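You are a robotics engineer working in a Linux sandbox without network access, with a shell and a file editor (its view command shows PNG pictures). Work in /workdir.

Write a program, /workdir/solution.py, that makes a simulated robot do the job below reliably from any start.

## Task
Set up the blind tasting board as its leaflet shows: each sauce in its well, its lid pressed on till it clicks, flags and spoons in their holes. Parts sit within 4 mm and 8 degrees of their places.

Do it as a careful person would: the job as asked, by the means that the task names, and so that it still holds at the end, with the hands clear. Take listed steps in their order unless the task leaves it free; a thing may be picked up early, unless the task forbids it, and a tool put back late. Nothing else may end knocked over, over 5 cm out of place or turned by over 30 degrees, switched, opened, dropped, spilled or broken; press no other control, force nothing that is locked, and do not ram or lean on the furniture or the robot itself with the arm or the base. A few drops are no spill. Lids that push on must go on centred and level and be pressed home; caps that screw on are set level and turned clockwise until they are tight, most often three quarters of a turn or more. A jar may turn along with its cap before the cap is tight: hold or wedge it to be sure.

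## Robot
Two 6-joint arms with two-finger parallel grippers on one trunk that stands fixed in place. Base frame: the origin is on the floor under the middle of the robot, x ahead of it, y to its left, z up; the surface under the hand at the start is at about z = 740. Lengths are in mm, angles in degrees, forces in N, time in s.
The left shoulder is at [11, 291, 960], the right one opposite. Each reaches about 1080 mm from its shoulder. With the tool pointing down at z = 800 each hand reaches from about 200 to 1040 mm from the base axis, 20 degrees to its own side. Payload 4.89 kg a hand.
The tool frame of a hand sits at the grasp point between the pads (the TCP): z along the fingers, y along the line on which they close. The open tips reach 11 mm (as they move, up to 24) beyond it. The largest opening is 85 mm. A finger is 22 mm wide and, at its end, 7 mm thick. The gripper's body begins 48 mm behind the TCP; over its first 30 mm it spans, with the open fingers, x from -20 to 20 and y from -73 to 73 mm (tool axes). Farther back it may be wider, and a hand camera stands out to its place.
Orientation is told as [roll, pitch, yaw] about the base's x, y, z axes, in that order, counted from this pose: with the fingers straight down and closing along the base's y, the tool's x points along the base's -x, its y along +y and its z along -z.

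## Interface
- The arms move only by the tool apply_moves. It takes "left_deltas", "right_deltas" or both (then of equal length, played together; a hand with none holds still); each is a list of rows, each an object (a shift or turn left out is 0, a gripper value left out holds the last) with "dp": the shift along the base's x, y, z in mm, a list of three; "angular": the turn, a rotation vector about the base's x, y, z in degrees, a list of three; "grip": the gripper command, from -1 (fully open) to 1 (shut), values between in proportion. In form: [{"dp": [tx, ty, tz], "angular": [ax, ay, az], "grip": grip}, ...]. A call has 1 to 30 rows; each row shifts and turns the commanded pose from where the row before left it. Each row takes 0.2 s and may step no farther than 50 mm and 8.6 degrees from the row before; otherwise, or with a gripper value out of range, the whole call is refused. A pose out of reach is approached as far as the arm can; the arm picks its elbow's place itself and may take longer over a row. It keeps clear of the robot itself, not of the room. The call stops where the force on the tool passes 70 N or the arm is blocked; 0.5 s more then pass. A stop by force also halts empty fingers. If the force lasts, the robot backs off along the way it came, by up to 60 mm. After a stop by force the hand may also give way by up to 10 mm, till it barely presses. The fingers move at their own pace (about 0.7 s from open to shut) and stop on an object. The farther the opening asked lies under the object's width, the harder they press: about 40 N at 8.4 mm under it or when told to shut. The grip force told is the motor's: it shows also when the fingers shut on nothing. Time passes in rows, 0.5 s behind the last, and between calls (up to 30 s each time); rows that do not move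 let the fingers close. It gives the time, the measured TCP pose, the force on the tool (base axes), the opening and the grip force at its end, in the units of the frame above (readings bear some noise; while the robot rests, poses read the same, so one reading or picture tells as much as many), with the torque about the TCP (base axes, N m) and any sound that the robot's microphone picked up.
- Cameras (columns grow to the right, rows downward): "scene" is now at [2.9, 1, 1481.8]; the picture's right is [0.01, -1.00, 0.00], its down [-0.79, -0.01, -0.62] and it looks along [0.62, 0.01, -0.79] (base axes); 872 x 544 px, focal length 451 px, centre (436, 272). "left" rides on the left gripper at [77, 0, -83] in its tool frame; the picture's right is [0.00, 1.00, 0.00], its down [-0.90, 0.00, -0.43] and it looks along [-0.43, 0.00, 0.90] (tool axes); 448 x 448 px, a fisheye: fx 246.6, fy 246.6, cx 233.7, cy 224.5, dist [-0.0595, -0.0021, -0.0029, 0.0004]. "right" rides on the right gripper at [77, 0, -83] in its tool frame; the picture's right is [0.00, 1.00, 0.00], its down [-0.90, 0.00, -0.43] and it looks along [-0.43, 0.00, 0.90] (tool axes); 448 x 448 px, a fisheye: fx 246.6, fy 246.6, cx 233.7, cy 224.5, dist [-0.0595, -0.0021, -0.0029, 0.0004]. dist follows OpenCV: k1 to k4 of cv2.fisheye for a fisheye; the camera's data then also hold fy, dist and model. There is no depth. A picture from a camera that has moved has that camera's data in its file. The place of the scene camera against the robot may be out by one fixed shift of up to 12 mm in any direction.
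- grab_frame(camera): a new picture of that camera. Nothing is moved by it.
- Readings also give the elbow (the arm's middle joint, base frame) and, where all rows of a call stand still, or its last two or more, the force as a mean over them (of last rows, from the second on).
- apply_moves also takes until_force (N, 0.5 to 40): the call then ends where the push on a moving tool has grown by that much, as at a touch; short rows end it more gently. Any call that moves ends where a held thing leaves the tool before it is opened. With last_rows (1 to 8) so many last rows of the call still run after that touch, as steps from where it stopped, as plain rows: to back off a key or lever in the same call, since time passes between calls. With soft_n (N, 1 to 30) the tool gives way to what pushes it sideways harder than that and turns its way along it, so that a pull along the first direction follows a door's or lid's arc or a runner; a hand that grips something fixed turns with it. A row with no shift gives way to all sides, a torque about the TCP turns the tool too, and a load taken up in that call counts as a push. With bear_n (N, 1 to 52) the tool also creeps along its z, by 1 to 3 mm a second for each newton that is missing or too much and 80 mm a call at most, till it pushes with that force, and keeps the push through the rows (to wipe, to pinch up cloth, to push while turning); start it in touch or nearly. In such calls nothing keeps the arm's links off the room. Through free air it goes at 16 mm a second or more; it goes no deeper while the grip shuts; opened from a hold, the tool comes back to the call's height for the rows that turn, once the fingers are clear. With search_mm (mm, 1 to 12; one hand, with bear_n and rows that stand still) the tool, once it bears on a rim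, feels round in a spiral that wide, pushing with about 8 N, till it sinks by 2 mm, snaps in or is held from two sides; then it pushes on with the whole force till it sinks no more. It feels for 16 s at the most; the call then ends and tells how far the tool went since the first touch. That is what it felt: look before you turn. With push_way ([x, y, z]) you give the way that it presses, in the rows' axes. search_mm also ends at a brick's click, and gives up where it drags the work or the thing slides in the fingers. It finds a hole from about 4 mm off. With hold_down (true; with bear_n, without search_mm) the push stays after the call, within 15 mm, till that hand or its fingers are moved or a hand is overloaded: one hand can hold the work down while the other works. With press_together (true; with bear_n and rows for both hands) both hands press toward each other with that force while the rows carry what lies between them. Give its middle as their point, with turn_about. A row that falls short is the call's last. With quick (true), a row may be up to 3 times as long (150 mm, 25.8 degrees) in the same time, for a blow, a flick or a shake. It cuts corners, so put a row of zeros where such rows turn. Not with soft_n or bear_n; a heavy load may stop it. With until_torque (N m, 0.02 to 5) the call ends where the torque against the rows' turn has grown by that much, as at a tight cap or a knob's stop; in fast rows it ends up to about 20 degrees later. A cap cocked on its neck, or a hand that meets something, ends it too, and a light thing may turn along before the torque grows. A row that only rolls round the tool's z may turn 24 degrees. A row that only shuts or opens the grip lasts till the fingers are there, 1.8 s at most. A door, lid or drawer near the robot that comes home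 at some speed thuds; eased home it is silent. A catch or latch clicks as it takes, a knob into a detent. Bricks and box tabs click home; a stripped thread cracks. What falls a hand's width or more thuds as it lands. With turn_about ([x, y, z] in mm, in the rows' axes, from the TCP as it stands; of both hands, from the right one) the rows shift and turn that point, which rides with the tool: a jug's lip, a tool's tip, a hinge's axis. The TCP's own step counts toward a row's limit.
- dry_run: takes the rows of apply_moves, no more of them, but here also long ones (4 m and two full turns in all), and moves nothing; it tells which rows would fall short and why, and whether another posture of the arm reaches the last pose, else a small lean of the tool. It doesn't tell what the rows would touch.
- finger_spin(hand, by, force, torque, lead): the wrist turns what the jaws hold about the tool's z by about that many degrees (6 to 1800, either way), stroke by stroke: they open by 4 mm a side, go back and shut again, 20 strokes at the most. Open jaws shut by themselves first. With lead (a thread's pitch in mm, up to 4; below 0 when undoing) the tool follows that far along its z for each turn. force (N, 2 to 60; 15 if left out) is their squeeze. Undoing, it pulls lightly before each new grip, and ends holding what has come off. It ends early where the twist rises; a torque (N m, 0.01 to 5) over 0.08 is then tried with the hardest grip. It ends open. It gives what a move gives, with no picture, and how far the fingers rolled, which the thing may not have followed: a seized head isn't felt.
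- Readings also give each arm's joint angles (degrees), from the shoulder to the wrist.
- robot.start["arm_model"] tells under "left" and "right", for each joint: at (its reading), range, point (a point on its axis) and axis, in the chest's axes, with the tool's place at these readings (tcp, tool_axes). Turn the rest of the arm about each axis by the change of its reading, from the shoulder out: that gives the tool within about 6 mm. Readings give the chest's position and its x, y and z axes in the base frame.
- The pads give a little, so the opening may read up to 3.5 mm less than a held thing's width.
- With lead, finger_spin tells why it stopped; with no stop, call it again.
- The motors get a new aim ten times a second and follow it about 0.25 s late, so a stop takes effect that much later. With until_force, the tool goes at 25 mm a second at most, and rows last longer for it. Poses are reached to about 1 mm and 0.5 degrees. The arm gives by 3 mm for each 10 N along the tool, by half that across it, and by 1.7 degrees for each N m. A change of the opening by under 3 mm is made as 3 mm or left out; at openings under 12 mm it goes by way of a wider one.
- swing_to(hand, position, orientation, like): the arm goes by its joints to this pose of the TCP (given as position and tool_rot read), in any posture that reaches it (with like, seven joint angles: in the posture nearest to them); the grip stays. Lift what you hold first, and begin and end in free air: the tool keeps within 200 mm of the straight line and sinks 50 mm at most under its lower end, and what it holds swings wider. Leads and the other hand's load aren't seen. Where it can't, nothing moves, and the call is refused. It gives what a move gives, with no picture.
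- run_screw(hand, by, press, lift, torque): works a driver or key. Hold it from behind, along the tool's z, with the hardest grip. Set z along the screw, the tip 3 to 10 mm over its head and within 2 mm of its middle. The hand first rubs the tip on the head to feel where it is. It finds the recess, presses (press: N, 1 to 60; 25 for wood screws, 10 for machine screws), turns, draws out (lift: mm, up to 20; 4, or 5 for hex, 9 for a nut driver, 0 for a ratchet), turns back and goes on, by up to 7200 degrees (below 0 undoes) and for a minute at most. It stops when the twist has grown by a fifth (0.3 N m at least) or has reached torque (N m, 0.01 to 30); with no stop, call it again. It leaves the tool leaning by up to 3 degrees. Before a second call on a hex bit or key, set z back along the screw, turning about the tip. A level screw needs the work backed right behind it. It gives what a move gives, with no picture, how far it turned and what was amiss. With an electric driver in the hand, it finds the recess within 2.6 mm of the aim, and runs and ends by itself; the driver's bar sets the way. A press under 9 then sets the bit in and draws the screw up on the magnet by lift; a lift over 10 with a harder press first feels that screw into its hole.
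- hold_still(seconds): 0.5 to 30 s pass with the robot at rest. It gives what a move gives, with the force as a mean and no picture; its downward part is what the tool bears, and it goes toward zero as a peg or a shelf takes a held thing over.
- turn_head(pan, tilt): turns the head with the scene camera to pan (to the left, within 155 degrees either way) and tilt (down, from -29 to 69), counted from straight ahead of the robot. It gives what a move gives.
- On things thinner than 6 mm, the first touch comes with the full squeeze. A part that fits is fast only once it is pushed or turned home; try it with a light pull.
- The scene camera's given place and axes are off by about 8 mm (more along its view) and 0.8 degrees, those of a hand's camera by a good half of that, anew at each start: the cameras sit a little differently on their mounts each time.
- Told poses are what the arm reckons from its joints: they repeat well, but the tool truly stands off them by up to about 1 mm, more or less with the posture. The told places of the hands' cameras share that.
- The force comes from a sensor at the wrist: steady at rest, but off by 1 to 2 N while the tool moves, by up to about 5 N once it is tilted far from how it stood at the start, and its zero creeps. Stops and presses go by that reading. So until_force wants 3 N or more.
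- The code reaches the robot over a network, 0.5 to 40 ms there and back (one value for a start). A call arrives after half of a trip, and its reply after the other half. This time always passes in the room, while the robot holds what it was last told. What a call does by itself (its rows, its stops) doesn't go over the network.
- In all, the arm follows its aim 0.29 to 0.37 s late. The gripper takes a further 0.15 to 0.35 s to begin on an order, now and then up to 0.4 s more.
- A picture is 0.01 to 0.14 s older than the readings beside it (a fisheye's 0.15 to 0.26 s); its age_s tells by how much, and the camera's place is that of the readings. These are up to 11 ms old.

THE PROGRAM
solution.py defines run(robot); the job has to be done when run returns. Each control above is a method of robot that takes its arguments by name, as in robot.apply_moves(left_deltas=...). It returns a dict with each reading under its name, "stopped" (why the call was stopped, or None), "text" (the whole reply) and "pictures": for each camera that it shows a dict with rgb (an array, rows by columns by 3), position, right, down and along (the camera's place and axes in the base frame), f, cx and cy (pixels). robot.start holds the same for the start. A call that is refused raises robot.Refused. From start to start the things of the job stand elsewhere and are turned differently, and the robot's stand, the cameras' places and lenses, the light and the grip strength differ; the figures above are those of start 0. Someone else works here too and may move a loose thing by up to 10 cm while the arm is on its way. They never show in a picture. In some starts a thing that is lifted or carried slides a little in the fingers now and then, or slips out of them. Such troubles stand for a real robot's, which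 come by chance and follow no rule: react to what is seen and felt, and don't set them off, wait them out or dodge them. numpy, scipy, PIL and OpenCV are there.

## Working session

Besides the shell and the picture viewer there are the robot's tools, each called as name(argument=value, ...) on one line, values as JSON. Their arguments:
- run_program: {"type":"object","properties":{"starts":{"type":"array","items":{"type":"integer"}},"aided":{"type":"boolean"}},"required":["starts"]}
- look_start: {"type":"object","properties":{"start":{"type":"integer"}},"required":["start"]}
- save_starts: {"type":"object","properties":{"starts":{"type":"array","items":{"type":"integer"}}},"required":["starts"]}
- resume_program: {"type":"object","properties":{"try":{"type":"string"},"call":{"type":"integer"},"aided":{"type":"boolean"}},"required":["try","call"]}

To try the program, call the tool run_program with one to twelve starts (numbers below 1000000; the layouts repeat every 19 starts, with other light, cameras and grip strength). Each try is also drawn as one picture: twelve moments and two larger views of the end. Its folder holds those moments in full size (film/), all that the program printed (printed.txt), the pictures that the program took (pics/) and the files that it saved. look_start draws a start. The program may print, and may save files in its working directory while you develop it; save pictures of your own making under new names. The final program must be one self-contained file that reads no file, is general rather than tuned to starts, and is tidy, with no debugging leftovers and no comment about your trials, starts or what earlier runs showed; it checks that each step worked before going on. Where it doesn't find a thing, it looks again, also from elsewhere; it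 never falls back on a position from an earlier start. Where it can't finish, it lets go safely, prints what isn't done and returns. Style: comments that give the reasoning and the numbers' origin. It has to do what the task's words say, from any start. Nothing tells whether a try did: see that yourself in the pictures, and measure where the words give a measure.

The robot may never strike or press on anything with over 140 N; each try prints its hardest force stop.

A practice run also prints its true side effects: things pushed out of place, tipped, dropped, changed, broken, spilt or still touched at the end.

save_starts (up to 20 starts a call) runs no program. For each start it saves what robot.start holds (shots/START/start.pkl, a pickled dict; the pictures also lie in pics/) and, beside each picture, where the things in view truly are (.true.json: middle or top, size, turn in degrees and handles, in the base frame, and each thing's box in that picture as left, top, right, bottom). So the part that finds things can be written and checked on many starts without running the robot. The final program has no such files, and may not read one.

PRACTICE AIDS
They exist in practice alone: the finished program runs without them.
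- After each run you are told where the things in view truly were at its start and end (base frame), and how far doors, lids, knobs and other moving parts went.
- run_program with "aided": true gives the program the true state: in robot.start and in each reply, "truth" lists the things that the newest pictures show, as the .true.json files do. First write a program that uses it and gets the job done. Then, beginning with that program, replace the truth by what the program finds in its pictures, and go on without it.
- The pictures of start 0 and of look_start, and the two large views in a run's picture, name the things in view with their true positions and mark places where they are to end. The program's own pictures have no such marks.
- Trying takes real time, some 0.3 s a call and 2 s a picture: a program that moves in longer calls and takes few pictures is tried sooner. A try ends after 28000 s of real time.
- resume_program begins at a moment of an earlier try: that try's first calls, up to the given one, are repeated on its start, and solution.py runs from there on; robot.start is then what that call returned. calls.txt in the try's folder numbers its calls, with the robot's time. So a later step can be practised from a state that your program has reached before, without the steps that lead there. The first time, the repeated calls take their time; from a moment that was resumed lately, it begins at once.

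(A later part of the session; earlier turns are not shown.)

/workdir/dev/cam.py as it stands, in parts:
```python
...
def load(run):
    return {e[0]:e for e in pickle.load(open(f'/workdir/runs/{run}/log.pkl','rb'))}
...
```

```bash
cd /workdir; grep -E "PROBE|truth|search|grip|FORCE|stopped" runs/007_start0/printed.txt | cut -c1-330
```

```text
   truth [('pink flag', [696.0, 5.0, 786.0], -94.0, 3, [743.0, 829.0]), ('blue flag', [703.0, 136.0, 786.0], -94.0, 4, [743.0, 829.0]), ('white flag', [688.0, -87.0, 786.0], -94.0, 3, [743.0, 829.0]), ('purple flag', [704.0, 89.0, 786.0], -94.0, 4, [743.0, 829.0]), ('black flag', [691.0, -43.0, 786.0], -94.0, 3, [743.0, 829.0]),
grip 0 -> [687.4, -85.4, 829.4] [-0.2, -0.1, 86.2] F [0.3, 0.2, 0.0] T [-0.02, 0.01, 0.0] 4.8 37.2  10.5 {'right_mean force': [0.0, 0.13, 0.07]}
   truth [('white flag', [688.0, -87.0, 786.0], -94.0, 3, [743.0, 829.0])]
   truth [('white flag', [687.0, -87.0, 887.0], -94.0, 3, [845.0, 930.0])]
   truth [('white flag', [584.0, -98.0, 819.0], -90.0, 3, [776.0, 862.0])]
goto right [584.  -96.8 844. ] err [-0.4 -0.6  6.1] -> [583.6, -97.4, 850.1] [0.1, -0.2, 89.8] F [-0.2, 0.1, 0.0] T [-0.02, -0.03, 0.0] 4.8 36.8 stopped in row 6 (right hand): FORCE 18.0 
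   PROBE 0 0 at [-0.4 -0.6 -0.9] [-0.2, 0.1, 0.0]
goto right [584.  -95.8 844. ] err [-0.1  0.   6.8] -> [583.9, -95.8, 850.8] [0.1, 0.3, 90.3] F [0.0, 0.1, -0.5] T [-0.02, 0.01, 0.0] 4.8 36.7 stopped in row 5 (right hand): FORCE 21.0 
   PROBE 0 1 at [-0.1  1.  -0.2] [0.0, 0.1, -0.5]
goto right [584.  -94.8 844. ] err [-0.1  0.1  7. ] -> [583.9, -94.7, 851.0] [-0.4, -0.2, 89.8] F [-0.2, -0.4, 0.7] T [0.08, -0.09, 0.0] 4.8 37.2 stopped in row 5 (right hand): FORCE 24.1 
   PROBE 0 2 at [-0.1  2.1  0. ] [-0.2, -0.4, 0.7]
goto right [584.  -93.8 844. ] err [ 0.2 -0.1  7.4] -> [584.2, -93.9, 851.4] [0.1, -0.2, 90.3] F [0.3, -0.1, 0.1] T [0.01, 0.04, 0.0] 4.8 37.1 stopped in row 4 (right hand): FORCE 27.1 
   PROBE 0 3 at [0.2 2.9 0.4] [0.3, -0.1, 0.1]
   PROBE 0 -1 at [-0.2 -0.9 -6.9] [-0.6, 0.2, -0.1]
goto right [584.  -98.8 844. ] err [0.3 0.4 6.8] -> [584.3, -98.4, 850.8] [0.1, 0.3, 89.8] F [0.5, 0.6, 0.4] T [0.0, 0.04, -0.01] 4.8 37.1 stopped in row 5 (right hand): FORCE 34.1 
   PROBE 0 -2 at [ 0.3 -1.6 -0.2] [0.5, 0.6, 0.4]
goto right [584.  -99.8 844. ] err [ 0.  -0.6  7.3] -> [584.0, -100.4, 851.3] [0.1, 0.3, 89.8] F [0.5, 0.5, -0.2] T [-0.06, 0.07, 0.01] 4.8 37.6 stopped in row 5 (right hand): FORCE 37.2 
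   PROBE 0 -3 at [ 0.  -3.6  0.3] [0.5, 0.5, -0.2]
goto right [585.  -96.8 844. ] err [ 0.2 -0.1  6.4] -> [585.2, -96.9, 850.4] [0.1, -0.2, 90.3] F [-0.1, -0.3, 0.7] T [0.03, 0.01, 0.0] 4.8 36.9 stopped in row 5 (right hand): FORCE 40.3 
   PROBE 1 0 at [ 1.2 -0.1 -0.6] [-0.1, -0.3, 0.7]
goto right [586.  -96.8 844. ] err [-0.8  0.9  7.1] -> [585.2, -95.9, 851.1] [-0.3, -0.2, 89.8] F [0.0, 0.2, 0.5] T [0.0, 0.0, -0.01] 4.8 36.5 stopped in row 5 (right hand): FORCE 43.3 
   PROBE 2 0 at [1.2 0.9 0.1] [0.0, 0.2, 0.5]
goto right [583.  -96.8 844. ] err [ 0.4 -0.3  6.2] -> [583.4, -97.1, 850.2] [0.1, -0.2, 90.3] F [0.0, 0.1, -0.3] T [-0.03, -0.02, 0.0] 4.8 37.3 stopped in row 6 (right hand): FORCE 46.6 
   PROBE -1 0 at [-0.6 -0.3 -0.8] [0.0, 0.1, -0.3]
goto right [582.  -96.8 844. ] err [-0.2  0.   7.2] -> [581.8, -96.8, 851.2] [0.2, 0.3, 89.8] F [0.0, 0.5, -0.2] T [-0.06, 0.0, 0.0] 4.8 36.9 stopped in row 4 (right hand): FORCE 49.6 
   PROBE -2 0 at [-2.2  0.   0.2] [0.0, 0.5, -0.2]
   truth [('white flag', [582.0, -99.0, 811.0], -90.0, 2, [769.0, 854.0])]
goto right [587.  -96.8 845. ] err [ 0.2 -0.3  6.4] -> [587.2, -97.1, 851.4] [0.2, 0.3, 89.8] F [-0.5, 0.6, 0.5] T [-0.07, -0.07, 0.01] 4.8 37.0 stopped in row 4 (right hand): FORCE 52.5 
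search -> [583.9, -96.3, 831.0] [-0.3, 0.5, 89.7] F [-0.2, -0.2, 0.4] T [0.04, 0.01, 0.0] 4.8 37.2 stopped in row 3 (right hand): it sank and bears again, or is held from two sides; the commanded pose is now the measured one 62.4 {'right_mean force': [-0.24, -0.04, 6.6], 'the right tool went since the first touch': [-3.3, 0.6, -
   truth [('white flag', [584.0, -98.0, 788.0], -90.0, 2, [746.0, 830.0])]
goto right [583.9 -96.3 801. ] err [-0.1  0.  30. ] -> [583.8, -96.3, 831.0] [-0.4, 0.5, 89.7] F [-0.2, 0.0, 0.9] T [0.02, 0.0, 0.0] 4.8 37.0 stopped in row 3 (right hand): FORCE 63.6 
   truth [('white flag', [584.0, -98.0, 788.0], -90.0, 2, [746.0, 830.0])]
grip 16 -> [583.9, -96.3, 831.0] [-0.4, 0.5, 89.7] F [0.0, -0.2, 0.3] T [0.04, -0.01, -0.01] 15.9 0.0  65.0 {'right_mean force': [-0.04, -0.08, 0.26]}
   truth [('white flag', [584.0, -99.0, 788.0], -90.0, 4, [745.0, 831.0])]
   truth [('tasting spoon', [685.0, -129.0, 798.0], -94.0, 0, [744.0, 852.0]), ('tasting spoon', [682.0, -173.0, 798.0], -94.0, 0, [744.0, 852.0])]
grip 0 -> [685.2, -129.4, 846.2] [0.0, 0.0, 86.1] F [-0.7, 0.5, 0.6] T [-0.08, -0.08, 0.02] 4.5 36.5  70.9 {'right_mean force': [-0.55, 0.45, 0.45]}
   truth [('tasting spoon', [685.0, -129.0, 798.0], -94.0, 1, [744.0, 852.0]), ('tasting spoon', [682.0, -173.0, 798.0], -94.0, 0, [744.0, 852.0])]
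   truth [('tasting spoon', [685.0, -129.0, 902.0], -94.0, 1, [848.0, 956.0]), ('tasting spoon', [682.0, -173.0, 798.0], -94.0, 0, [744.0, 852.0])]
   truth [('tasting spoon', [584.0, -137.0, 829.0], -90.0, 1, [775.0, 883.0]), ('tasting spoon', [682.0, -173.0, 798.0], -94.0, 0, [744.0, 852.0])]
   PROBE 0 0 at [ 0.  -0.5 -7.2] [-0.1, 0.1, -0.1]
goto right [ 584.  -135.8  861. ] err [ 0.  -0.9  8.8] -> [584.0, -136.7, 869.8] [0.0, 0.2, 90.0] F [0.1, -0.2, -0.8] T [-0.08, 0.06, 0.0] 4.5 36.3 stopped in row 4 (right hand): FORCE 90.2 
   PROBE 0 1 at [0.  0.1 1.8] [0.1, -0.2, -0.8]
goto right [ 584.  -134.8  861. ] err [-0.1  0.   9.9] -> [583.9, -134.8, 870.9] [0.0, -0.4, 90.0] F [0.0, 0.2, 0.3] T [0.0, -0.01, 0.0] 4.5 36.6 stopped in row 3 (right hand): FORCE 92.9 
   PROBE 0 2 at [-0.1  2.   2.9] [0.0, 0.2, 0.3]
   PROBE 0 -1 at [ 0.3 -0.7 -6.9] [-0.5, 0.1, 0.5]
goto right [ 584.  -138.8  861. ] err [-0.1  0.5  8.3] -> [583.9, -138.3, 869.3] [0.0, 0.0, 90.0] F [0.1, 1.1, -1.0] T [-0.08, -0.01, -0.02] 4.5 36.5 stopped in row 4 (right hand): FORCE 99.6 
   PROBE 0 -2 at [-0.1 -1.5  1.3] [0.1, 1.1, -1.0]
goto right [ 585.  -136.8  861. ] err [-0.4 -0.5  9. ] -> [584.6, -137.3, 870.0] [0.0, 0.1, 90.0] F [-0.3, 0.0, -0.1] T [0.03, -0.01, -0.02] 4.5 36.4 stopped in row 3 (right hand): FORCE 102.4 
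   PROBE 1 0 at [ 0.6 -0.5  2. ] [-0.3, 0.0, -0.1]
goto right [ 586.  -136.8  861. ] err [1.  0.5 9.8] -> [587.0, -136.3, 870.8] [0.0, 0.1, 90.0] F [-0.2, 0.0, -0.2] T [0.01, -0.05, -0.02] 4.5 35.8 stopped in row 3 (right hand): FORCE 105.2 
   PROBE 2 0 at [3.  0.5 2.8] [-0.2, 0.0, -0.2]
   PROBE -1 0 at [-1.6 -0.7 -6.2] [0.9, 0.3, -0.4]
goto right [ 582.  -136.8  861. ] err [-0.1 -0.6  9. ] -> [581.9, -137.4, 870.0] [-0.1, 0.1, 90.0] F [0.5, 0.4, 0.0] T [-0.04, -0.1, -0.02] 4.5 36.0 stopped in row 4 (right hand): FORCE 111.8 
   PROBE -2 0 at [-2.1 -0.6  2. ] [0.5, 0.4, 0.0]
   truth [('tasting spoon', [581.0, -136.0, 820.0], -90.0, 1, [766.0, 874.0]), ('tasting spoon', [682.0, -173.0, 798.0], -94.0, 0, [744.0, 852.0])]
goto right [ 584 -134  862] err [0.  0.4 9. ] -> [584.0, -133.6, 871.0] [0.0, 0.1, 90.0] F [-0.6, -0.3, -0.4] T [0.05, -0.11, 0.01] 4.5 35.7 stopped in row 3 (right hand): FORCE 114.6 
search -> [581.4, -136.9, 850.2] [-1.2, 0.9, 89.9] F [-0.8, 0.6, 1.5] T [-0.1, -0.06, -0.01] 4.5 36.1 stopped in row 3 (right hand): it sank and bears again, or is held from two sides; the commanded pose is now the measured one 127.3 {'right_mean force': [-0.26, 0.2, 6.55], 'the right tool went since the first touch': [-2.9, -3.
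   truth [('tasting spoon', [582.0, -137.0, 800.0], -90.0, 2, [746.0, 854.0]), ('tasting spoon', [682.0, -173.0, 798.0], -94.0, 0, [744.0, 852.0])]
goto right [ 581.4 -136.9  820.2] err [ 0.   0.1 30. ] -> [581.4, -136.8, 850.2] [-1.2, 0.9, 89.9] F [-0.5, 0.5, 0.4] T [-0.06, -0.08, -0.01] 4.5 36.5 stopped in row 3 (right hand): FORCE 128.5 
   truth [('tasting spoon', [582.0, -137.0, 800.0], -90.0, 2, [746.0, 854.0]), ('tasting spoon', [682.0, -173.0, 798.0], -94.0, 0, [744.0, 852.0])]
grip 16 -> [581.4, -136.8, 850.2] [-1.2, 0.9, 89.9] F [-0.6, 0.5, 0.2] T [-0.08, -0.09, 0.0] 15.9 0.0  129.8 {'right_mean force': [-0.68, 0.62, 0.43]}
   truth [('tasting spoon', [581.0, -137.0, 800.0], -90.0, 4, [746.0, 854.0]), ('tasting spoon', [682.0, -173.0, 798.0], -94.0, 0, [744.0, 852.0])]
goto right [ 686.5 -107.   780. ] err [-0.3 -0.5  8.2] -> [686.2, -107.5, 788.2] [-0.3, 0.0, 86.1] F [-0.5, 0.3, 1.3] T [-0.02, -0.02, 0.01] 0.0 31.8 stopped in row 17 (right hand): FORCE 137.9 
```

```bash
cd /workdir; ls; ls dev runs; cat dev/cam.py; cat dev/explib.py; cat solution.py | tail -120
```

```text
dev
pics
runs
shots
solution.py
start0
dev:
ba.pkl
ba.py
cam.py
explib.py
geo1.py
geo2.py
leaf1.png
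leafcmp.py
leaflets.png
m1.png
m2.png
m3.png
mont.py
scenes0.png
scenes1.png
scenes2.png
zoom.py

runs:
002_start1
003_start0
004_start0
005_start0
006_start0
007_start0
import numpy as np, cv2, pickle
def project(p,P):
    P=np.asarray(P,float); d=P-p['position']
    x=d@p['right']; y=d@p['down']; z=d@p['along']
    if p.get('model')=='fisheye':
        r=np.hypot(x,y); th=np.arctan2(r,z); k=p['dist']; t2=th*th
        td=th*(1+t2*(k[0]+t2*(k[1]+t2*(k[2]+t2*k[3]))))
        s=td/np.maximum(r,1e-9)
        return np.stack([p['cx']+p['f']*x*s,p['cy']+p['fy']*y*s],-1)
    return np.stack([p['cx']+p['f']*x/z,p['cy']+p['f']*y/z],-1)
def rays(p,uv):
    uv=np.asarray(uv,float)
    if p.get('model')=='fisheye':
        a=(uv[...,0]-p['cx'])/p['f']; b=(uv[...,1]-p['cy'])/p['fy']; td=np.hypot(a,b); th=td.copy(); k=p['dist']
        for _ in range(12):
            t2=th*th; th=td/(1+t2*(k[0]+t2*(k[1]+t2*(k[2]+t2*k[3]))))
        s=np.sin(th)/np.maximum(td,1e-9); x,y,z=a*s,b*s,np.cos(th)
    else:
        x=(uv[...,0]-p['cx'])/p['f']; y=(uv[...,1]-p['cy'])/p['f']; z=np.ones_like(x)
    return x[...,None]*p['right']+y[...,None]*p['down']+z[...,None]*p['along']
def onplane(p,uv,z):
    d=rays(p,uv); return p['position']+d*((z-p['position'][2])/d[...,2])[...,None]
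def warp(p,o,a,b,na,nb):
    i,j=np.meshgrid(np.arange(na),np.arange(nb))
    P=np.array(o,float)+i[...,None]*np.array(a,float)+j[...,None]*np.array(b,float)
    uv=project(p,P).astype(np.float32)
    return cv2.remap(p['rgb'],uv[...,0],uv[...,1],cv2.INTER_CUBIC)
def load(run):
    return {e[0]:e for e in pickle.load(open(f'/workdir/runs/{run}/log.pkl','rb'))}
def save(n,im): cv2.imwrite('/workdir/dev/'+n+'.png',im[...,::-1] if im.ndim==3 else im)
from scipy.spatial.transform import Rotation as Rot
np.set_printoptions(precision=2,suppress=True,linewidth=160)
def corr(p,c):
    A=np.stack([p['right'],p['down'],p['along']],1)
    q=dict(p); q['position']=p['position']+A@c[:3]
    B=A@Rot.from_rotvec(c[3:6],degrees=True).as_matrix()
    q['right'],q['down'],q['along']=B.T
    return q
def grid(im,o,a,b,step=10,labels=None):
    im=im.copy()
    for ax,(o_,d) in enumerate(zip(o,(a,b))):
        n=im.shape[1-ax]
        vals=np.arange(np.ceil(min(o_,o_+d*n)/step)*step,max(o_,o_+d*n),step)
        for v in vals:
            k=int(round((v-o_)/d))
            if ax==0:
                cv2.line(im,(k,0),(k,8),(0,255,255),1); cv2.putText(im,f'{v:.0f}',(k-12,20),0,0.35,(0,255,255),1)
            else:
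                cv2.line(im,(0,k),(8,k),(0,255,255),1); cv2.putText(im,f'{v:.0f}',(10,k+4),0,0.35,(0,255,255),1)
    return im
import numpy as np, pickle, time
from scipy.spatial.transform import Rotation as Rot
from PIL import Image
np.set_printoptions(precision=2,suppress=True,linewidth=200)
def G(gap): return float(np.clip(1-gap/42.6,-1,1))
class H:
    def __init__(s,robot):
        s.r=robot; s.last=robot.start; s.n=0; s.log=[]
        s.cmd={a:s.pose(a) for a in ('left','right')}
    def pose(s,h):
        return np.array(s.last[h+'_position'],float), Rot.from_euler('xyz',s.last[h+'_tool_rot'],degrees=True)
    def say(s,tag,h):
        r=s.last
        ex={k:(v[:60] if isinstance(v,str) else v) for k,v in r.items() if k not in s.r.start and k!='truth' and 'allow' not in k and not k.startswith('stopped in') and not k.startswith('left' if h=='right' else 'right')}
        print(tag,'->',r[h+'_position'],r[h+'_tool_rot'],'F',r[h+'_force'],'T',r[h+'_torque'],r[h+'_finger_gap'],r[h+'_gripper_force'],(r['stopped'] or '')[:200].replace("the force on the tool changed by as much as was asked; the commanded pose now lies on the row's line, as far along as the tool got",'FORCE'),r['clock'],ex or '')
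    def goto(s,h,p,rpy=None,grip=None,step=40,tail=0,**kw):
        p0,R0=s.cmd[h]
        R1=R0 if rpy is None else Rot.from_euler('xyz',rpy,degrees=True)
        rv=(R1*R0.inv()).as_rotvec(degrees=True); d=np.array(p)-p0
        n=int(max(1,np.ceil(np.linalg.norm(d)/step),np.ceil(np.linalg.norm(rv)/8)))
        row={'dp':list(d/n),'angular':list(rv/n)}
        if grip is not None: row['grip']=grip
        rows=[row]*n+[{}]*tail
        while rows:
            s.last=s.r.apply_moves(**{h+'_deltas':rows[:30]},**kw); rows=rows[30:]
            if s.last['stopped']: break
        s.cmd[h]=s.pose(h) if s.last['stopped'] else (np.array(p,float),R1)
        s.say(f'goto {h} {np.round(p,1)} err {s.pose(h)[0]-np.array(p)}',h)
        return s.last
    def call(s,h,tag,rows,sync=True,**kw):
        s.last=s.r.apply_moves(**{h+'_deltas':rows},**kw); s.say(tag,h)
        if sync: s.cmd[h]=s.pose(h)
    def grip(s,h,gap): s.call(h,f'grip {gap}',[{'grip':G(gap)}],sync=False)
    def truth(s,name,cam='right'):
        r=s.r.grab_frame(camera=cam)
        T=[t for t in r['truth'] if name in t['name']]
        print('   truth',[(t['name'],t['centre'],t['yaw'],t['tilt'],t['foot_top_z']) for t in T]); return T
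    def pic(s,c,name):
        r=s.r.grab_frame(camera=c)
        p=r['pictures'][c]
        s.log.append((name,c,p,{k:v for k,v in s.last.items() if k!='pictures'},r.get('truth')))
        pickle.dump(s.log,open('log.pkl','wb'))
        Image.fromarray(p['rgb']).save(f'x_{name}.png')
        return r
import numpy as np, pickle, time
from scipy.spatial.transform import Rotation as Rot
from PIL import Image
np.set_printoptions(precision=2,suppress=True,linewidth=200)
def G(gap): return float(np.clip(1-gap/42.6,-1,1))
class H:
    def __init__(s,robot):
        s.r=robot; s.last=robot.start; s.n=0; s.log=[]
        s.cmd={a:s.pose(a) for a in ('left','right')}
    def pose(s,h):
        return np.array(s.last[h+'_position'],float), Rot.from_euler('xyz',s.last[h+'_tool_rot'],degrees=True)
    def say(s,tag,h):
        r=s.last
        ex={k:(v[:60] if isinstance(v,str) else v) for k,v in r.items() if k not in s.r.start and k!='truth' and 'allow' not in k and not k.startswith('stopped in') and not k.startswith('left' if h=='right' else 'right')}
        print(tag,'->',r[h+'_position'],r[h+'_tool_rot'],'F',r[h+'_force'],'T',r[h+'_torque'],r[h+'_finger_gap'],r[h+'_gripper_force'],(r['stopped'] or '')[:200].replace("the force on the tool changed by as much as was asked; the commanded pose now lies on the row's line, as far along as the tool got",'FORCE'),r['clock'],ex or '')
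    def goto(s,h,p,rpy=None,grip=None,step=40,tail=0,**kw):
        p0,R0=s.cmd[h]
        R1=R0 if rpy is None else Rot.from_euler('xyz',rpy,degrees=True)
        rv=(R1*R0.inv()).as_rotvec(degrees=True); d=np.array(p)-p0
        n=int(max(1,np.ceil(np.linalg.norm(d)/step),np.ceil(np.linalg.norm(rv)/8)))
        row={'dp':list(d/n),'angular':list(rv/n)}
        if grip is not None: row['grip']=grip
        rows=[row]*n+[{}]*tail
        while rows:
            s.last=s.r.apply_moves(**{h+'_deltas':rows[:30]},**kw); rows=rows[30:]
            if s.last['stopped']: break
        s.cmd[h]=s.pose(h) if s.last['stopped'] else (np.array(p,float),R1)
        s.say(f'goto {h} {np.round(p,1)} err {s.pose(h)[0]-np.array(p)}',h)
        return s.last
    def call(s,h,tag,rows,sync=True,**kw):
        s.last=s.r.apply_moves(**{h+'_deltas':rows},**kw); s.say(tag,h)
        if sync: s.cmd[h]=s.pose(h)
    def grip(s,h,gap): s.call(h,f'grip {gap}',[{'grip':G(gap)}],sync=False)
    def truth(s,name,cam='right'):
        r=s.r.grab_frame(camera=cam)
        T=[t for t in r['truth'] if name in t['name']]
        print('   truth',[(t['name'],t['centre'],t['yaw'],t['tilt'],t['foot_top_z']) for t in T]); return T
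    def pic(s,c,name):
        r=s.r.grab_frame(camera=c)
        p=r['pictures'][c]
        s.log.append((name,c,p,{k:v for k,v in s.last.items() if k!='pictures'},r.get('truth')))
        pickle.dump(s.log,open('log.pkl','wb'))
        Image.fromarray(p['rgb']).save(f'x_{name}.png')
        return r
def run(robot):
    h=H(robot); a='right'
    h.goto('left',[520,260,1050],[0,0,0])
    h.goto('left',[520,100,1000],[-80,0,0])
    def show(name):
        h.goto(a,[560,-100,960],None)
        h.goto(a,[500,0,1000],[0,0,0]); h.pic('left',name+'_a')
        h.goto(a,[500,-20,1000],[0,0,90]); h.pic('left',name+'_b')
        h.goto(a,[560,-100,960],None)
    def probe(name,x,y,zt,offs):
        for dx,dy in offs:
            h.goto(a,[x+dx,y+dy,zt+3],[0,0,90])
            h.goto(a,[x+dx,y+dy,zt-7],step=1.5,until_force=3)
            print('   PROBE',dx,dy,'at',h.pose(a)[0]-[x,y,zt],h.last['right_force'])
            h.goto(a,[x+dx,y+dy,zt+3],step=5)
    h.goto(a,[688,-85,900],[0,0,86],grip=G(20)); h.pic(a,'rack_pre'); h.truth('flag'); h.goto(a,[688.1,-85.1,829],step=15); h.grip(a,0); h.truth('white')
    h.goto(a,[688.1,-85.1,870],step=10); h.goto(a,[688.1,-85.1,930]); h.pic(a,'flag_held1'); h.truth('white')
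    h.goto(a,[584,-96.8,930],[0,0,90]); h.goto(a,[584,-96.8,862]); h.pic(a,'flag_over'); h.truth('white')
    probe('white',584,-96.8,851,[(0,0),(0,1),(0,2),(0,3),(0,-1),(0,-2),(0,-3),(1,0),(2,0),(-1,0),(-2,0)]); h.truth('white')
    h.goto(a,[587,-96.8,854]); h.goto(a,[587,-96.8,845],step=1.5,until_force=3); h.pic(a,'flag_touch')
    h.call(a,'search',[{}]*3,bear_n=8,search_mm=5); h.truth('white'); h.pic(a,'flag_searched')
    h.goto(a,h.pose(a)[0]-[0,0,30],step=2,until_force=4); h.truth('white'); h.pic(a,'flag_in')
    h.grip(a,16); h.goto(a,h.pose(a)[0]+[0,0,70],step=15); h.truth('white'); h.pic(a,'flag_done')
    h.goto(a,[685,-129,900],[0,0,86],grip=G(20)); h.pic(a,'sp_pre'); h.truth('spoon'); h.goto(a,[685,-129,846],step=15); h.pic(a,'sp_pre2'); h.grip(a,0); h.truth('spoon')
    h.goto(a,[685,-129,890],step=10); h.goto(a,[685,-129,950]); h.pic(a,'sp_held1'); h.truth('spoon')
    show('spoon'); h.goto(a,[584,-136.8,950],[0,0,90]); h.goto(a,[584,-136.8,880]); h.pic(a,'sp_over'); h.truth('spoon')
    probe('spoon',584,-136.8,868,[(0,0),(0,1),(0,2),(0,-1),(0,-2),(1,0),(2,0),(-1,0),(-2,0)]); h.truth('spoon')
    h.goto(a,[584,-134,871]); h.goto(a,[584,-134,862],step=1.5,until_force=3); h.pic(a,'sp_touch')
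    h.call(a,'search',[{}]*3,bear_n=8,search_mm=5); h.truth('spoon'); h.pic(a,'sp_searched')
    h.goto(a,h.pose(a)[0]-[0,0,30],step=2,until_force=4); h.truth('spoon'); h.pic(a,'sp_in')
    h.grip(a,16); h.goto(a,h.pose(a)[0]+[0,0,70],step=15); h.truth('spoon'); h.pic(a,'sp_done')
    h.goto(a,[686.5,-107,900],[0,0,86],grip=1); h.goto(a,[686.5,-107,810]);  h.goto(a,[686.5,-107,780],step=1.5,until_force=3); h.goto(a,[686.5,-107,900])
    for i,(p,r) in enumerate([([690,-20,930],0),([690,-20,1000],0),([690,100,900],0),([690,-140,900],0),([690,-100,900],86),([700,150,900],86),([640,-20,900],0)]):
        h.goto(a,p,[0,0,r],grip=-1); h.pic(a,f'rk{i}')
```

View /workdir/start0/pics/000_scene.png

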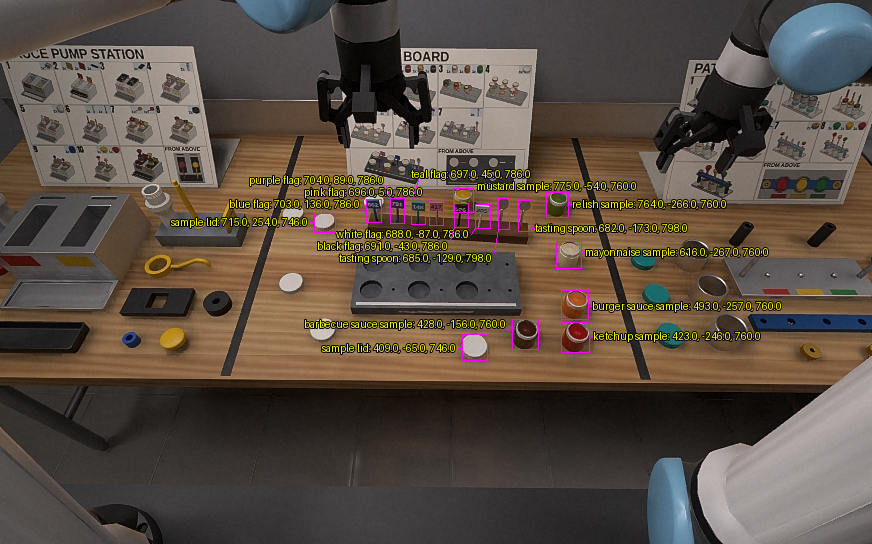

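```bash
cd /workdir; cat dev/mont.py dev/zoom.py; R=runs/007_start0; ls $R; python dev/mont.py dev/m1.png 4 1 $R/x_rack_pre.png $R/x_flag_held1.png $R/x_flag_over.png $R/x_flag_done.png $R/x_sp_pre.png $R/x_sp_held1.png $R/x_sp_over.png $R/x_sp_done.png $R/x_rk0.png $R/x_rk2.png $R/x_rk4.png $R/x_rk6.png
```

```text
import sys,cv2,numpy as np
def mont(files,out,cols=2,scale=2):
    ims=[]
    for f in files:
        im=cv2.imread(f); im=cv2.resize(im,None,fx=scale,fy=scale,interpolation=cv2.INTER_CUBIC)
        cv2.putText(im,f.split('/')[-1],(5,18),0,0.6,(0,255,255),2); ims.append(im)
    h=max(i.shape[0] for i in ims); w=max(i.shape[1] for i in ims)
    rows=(len(ims)+cols-1)//cols
    M=np.zeros((rows*h,cols*w,3),np.uint8)
    for k,i in enumerate(ims): M[k//cols*h:k//cols*h+i.shape[0],k%cols*w:k%cols*w+i.shape[1]]=i
    cv2.imwrite(out,M)
if __name__=='__main__':
    mont(sys.argv[4:],sys.argv[1],int(sys.argv[2]),float(sys.argv[3]))
import sys,cv2,numpy as np
def z(f,cx,cy,r,size=440,gain=0.7):
    im=cv2.imread(f); im=cv2.getRectSubPix(im,(2*r,2*r),(cx,cy)); im=cv2.resize(im,(size,size),interpolation=cv2.INTER_CUBIC)
    im=(255*(im/255.)**gain).astype(np.uint8)
    cv2.putText(im,f.split('/')[-1],(5,18),0,0.6,(0,255,255),1); return im
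def tile(ims,cols,out):
    while len(ims)%cols: ims.append(np.zeros_like(ims[0]))
    cv2.imwrite('/workdir/dev/'+out+'.png',np.vstack([np.hstack(ims[i:i+cols]) for i in range(0,len(ims),cols)]))
calls.txt
film
film.png
log.pkl
pics
printed.txt
solution.py
x_flag_done.png
x_flag_held1.png
x_flag_in.png
x_flag_over.png
x_flag_searched.png
x_flag_touch.png
x_rack_pre.png
x_rk0.png
x_rk1.png
x_rk2.png
x_rk3.png
x_rk4.png
x_rk5.png
x_rk6.png
x_sp_done.png
x_sp_held1.png
x_sp_in.png
x_sp_over.png
x_sp_pre.png
x_sp_pre2.png
x_sp_searched.png
x_sp_touch.png
x_spoon_a.png
x_spoon_b.png
```

View /workdir/dev/m1.png

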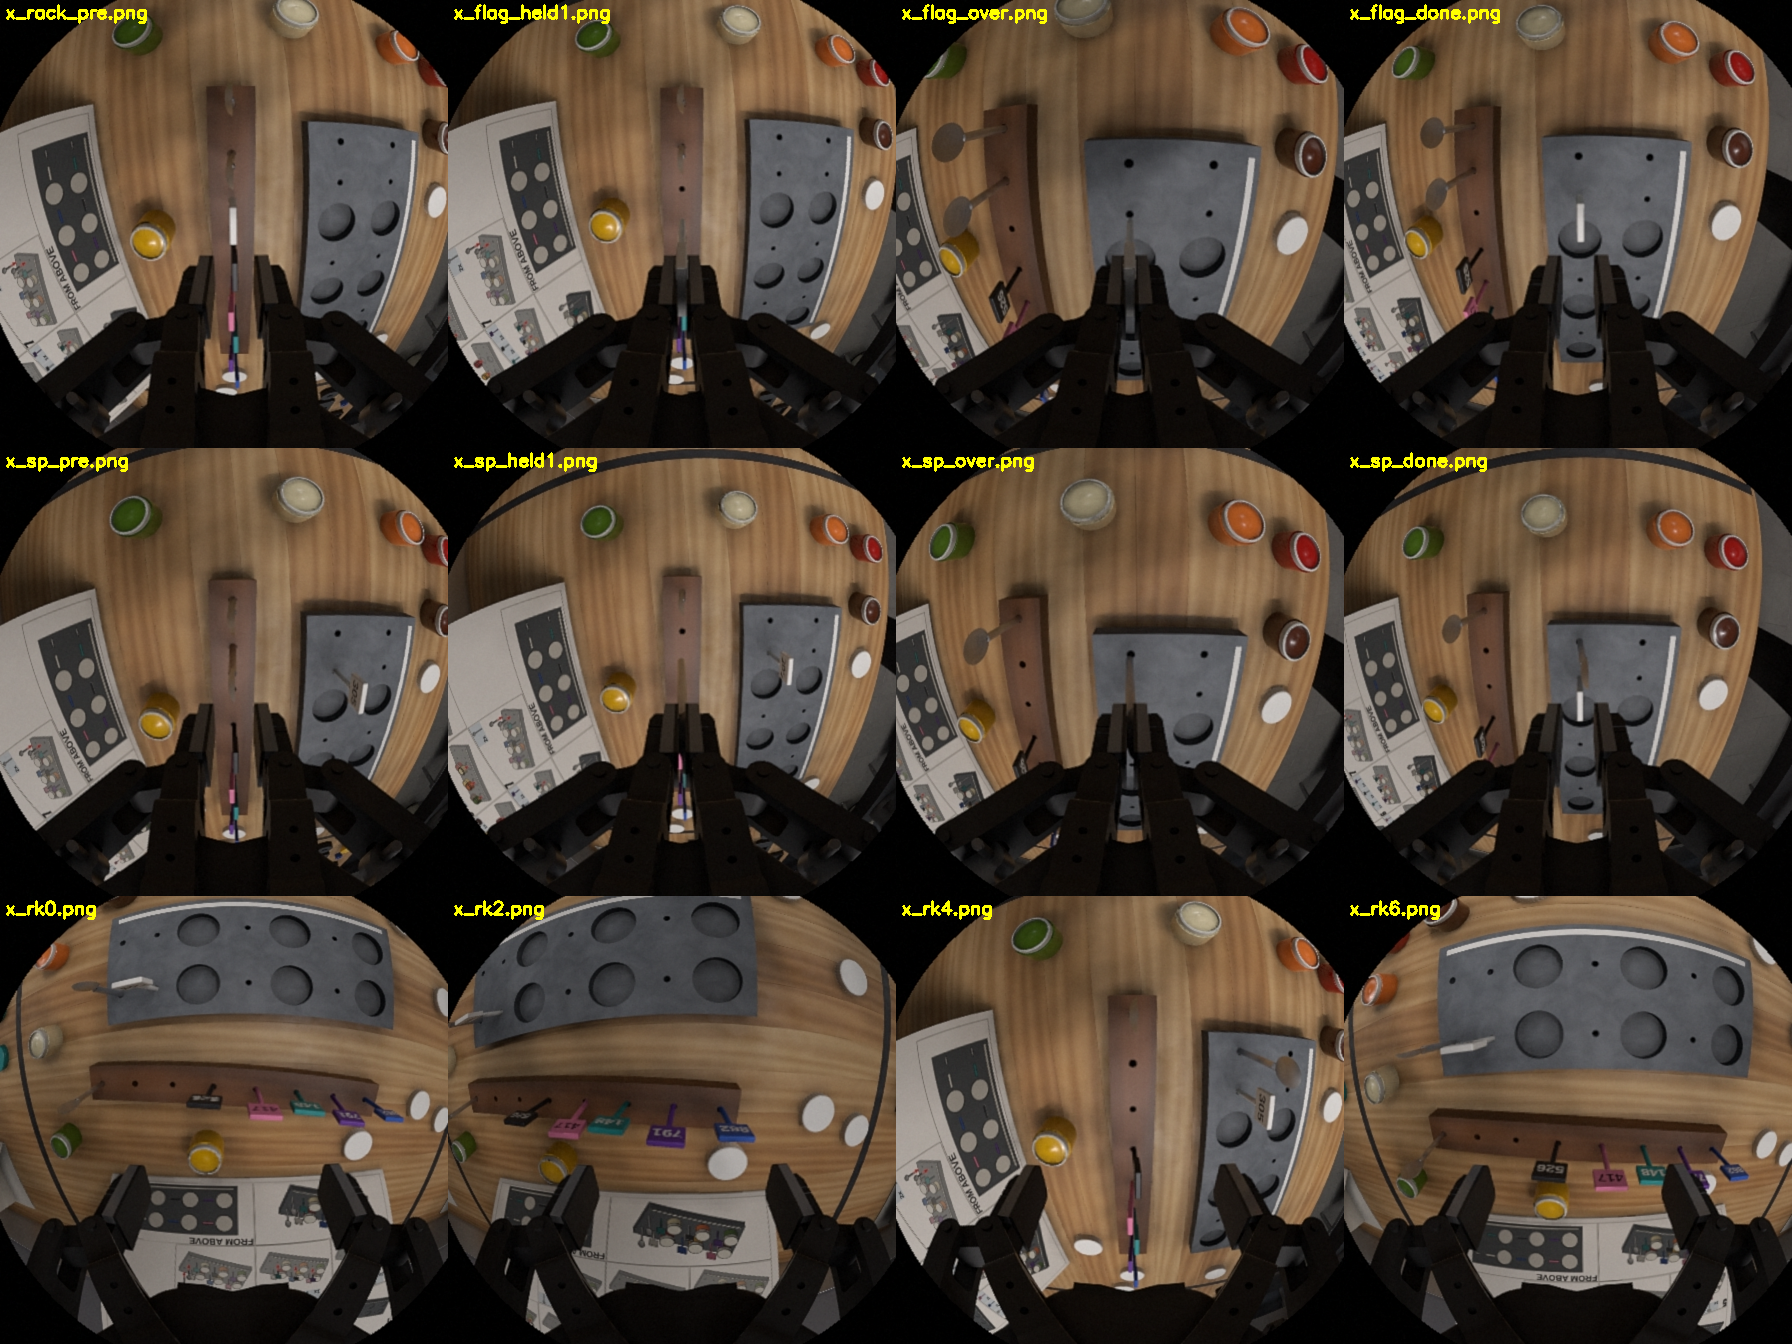

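```bash
cd /workdir; R=runs/006_start0; ls $R | head -30; python dev/mont.py dev/m1.png 4 1 $R/x_jar_pre.png $R/x_jar_held0.png $R/x_jar_hi.png $R/x_jar_over.png $R/x_jar_in.png $R/x_jar_done.png $R/x_lid_pre.png $R/x_lid_held0.png $R/x_lid_over.png $R/x_lid_on.png $R/x_lid_pressed.png $R/x_lid_done.png; python - <<'E'
import pickle
s=pickle.load(open('/workdir/shots/3/start.pkl','rb'))
print(s.keys()); print({k:(v if k!='rgb' else v.shape) for k,v in s['pictures']['left'].items()}); print({k:(v if k!='rgb' else v.shape) for k,v in s['pictures']['scene'].items()})
print(s['arm_model']['right'])
E
ls shots/3 shots/3/pics; head -c 700 shots/3/pics/*scene*.true.json
```

```text
calls.txt
film
film.png
log.pkl
pics
printed.txt
solution.py
x_jar_done.png
x_jar_held0.png
x_jar_hi.png
x_jar_in.png
x_jar_over.png
x_jar_pre.png
x_lid_done.png
x_lid_held0.png
x_lid_on.png
x_lid_over.png
x_lid_pre.png
x_lid_pressed.png
dict_keys(['stopped', 'text', 'clock', 'left_position', 'left_tool_rot', 'left_force', 'left_torque', 'left_finger_gap', 'left_gripper_force', 'left_joint angles', 'left_elbow', 'right_position', 'right_tool_rot', 'right_force', 'right_torque', 'right_finger_gap', 'right_gripper_force', 'right_joint angles', 'right_elbow', 'chest position', 'chest axes', 'head pan, tilt', 'pictures', 'arm_model'])
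{'position': array([ 542.3,   48.1, 1085.3]), 'right': array([-0.0016,  1.    , -0.0012]), 'down': array([0.9028, 0.0019, 0.43  ]), 'along': array([ 4.301e-01, -3.000e-04, -9.028e-01]), 'f': 246.6, 'cx': 233.7, 'cy': 224.5, 'fy': 246.6, 'dist': array([-0.0595, -0.0021, -0.0029,  0.0004]), 'model': 'fisheye', 'age_s': 0.209, 'rgb': (448, 448, 3)}
{'position': array([ -11.2,   14.4, 1468.6]), 'right': array([ 0.1897, -0.9819,  0.    ]), 'down': array([-0.8599, -0.1661, -0.4827]), 'along': array([ 0.4739,  0.0915, -0.8758]), 'f': 388.5, 'cx': 436.0, 'cy': 272.0, 'age_s': 0.041, 'rgb': (544, 872, 3)}
{'at': [-8.03, 2.64, 0.0, 103.48, 106.15, 89.99, -8.02], 'range': [[-170.0, 170.0], [-95.0, 112.0], [0.0, 0.0], [2.0, 164.0], [-66.0, 273.0], [-170.0, 170.0], [-175.0, 175.0]], 'point': [[60.0, -420.0, 0.0], [79.3, -283.4, 0.0], [79.3, -283.4, 0.0], [80.4, -415.8, 424.5], [453.3, -468.4, 315.7], [471.0, -342.6, 315.7], [570.1, -356.6, 215.8]], 'axis': [[0.0, 0.0, 1.0], [0.1396, 0.9902, 0.0], [0.0, 0.0, 0.0], [0.1396, 0.9902, 0.0], [-0.1396, -0.9902, 0.0], [-0.9902, 0.1396, -0.0006], [0.0006, 0.0, -1.0]], 'slides': [False, False, False, False, False, False, False], 'tcp': [570.2, -356.6, 73.7], 'tool_axes': [[-1.0, 0.0001, -0.0006], [0.0001, 1.0, 0.0], [0.0006, 0.0, -1.0]]}
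shots/3:
pics
start.pkl

shots/3/pics:
000_left.json
000_left.png
000_left.true.json
000_right.json
000_right.png
000_right.true.json
000_scene.json
000_scene.png
000_scene.true.json
{"time_s": 0.0, "things": [{"name": "barbecue sauce sample", "centre": [665.0, -284.0, 760.0], "size": [42.0, 42.0, 41.0], "yaw": 115.0, "tilt": 0, "foot_top_z": [740.0, 781.0], "box": [607, 181, 631, 206]}, {"name": "pink flag", "centre": [540.0, -16.0, 786.0], "size": [28.0, 5.0, 84.0], "yaw": -87.0, "tilt": 3, "foot_top_z": [743.0, 829.0], "box": [493, 197, 507, 218]}, {"name": "mustard sample", "centre": [478.0, -270.0, 760.0], "size": [42.0, 42.0, 41.0], "yaw": 163.0, "tilt": 0, "foot_top_z": [740.0, 781.0], "box": [600, 248, 627, 274]}, {"name": "blue flag", "centre": [532.0, 116.0, 786.0], "size": [28.0, 5.0, 84.0], "yaw": -88.0, "tilt": 4, "foot_top_z": [743.0, 829.0], "box": [431, 1
```

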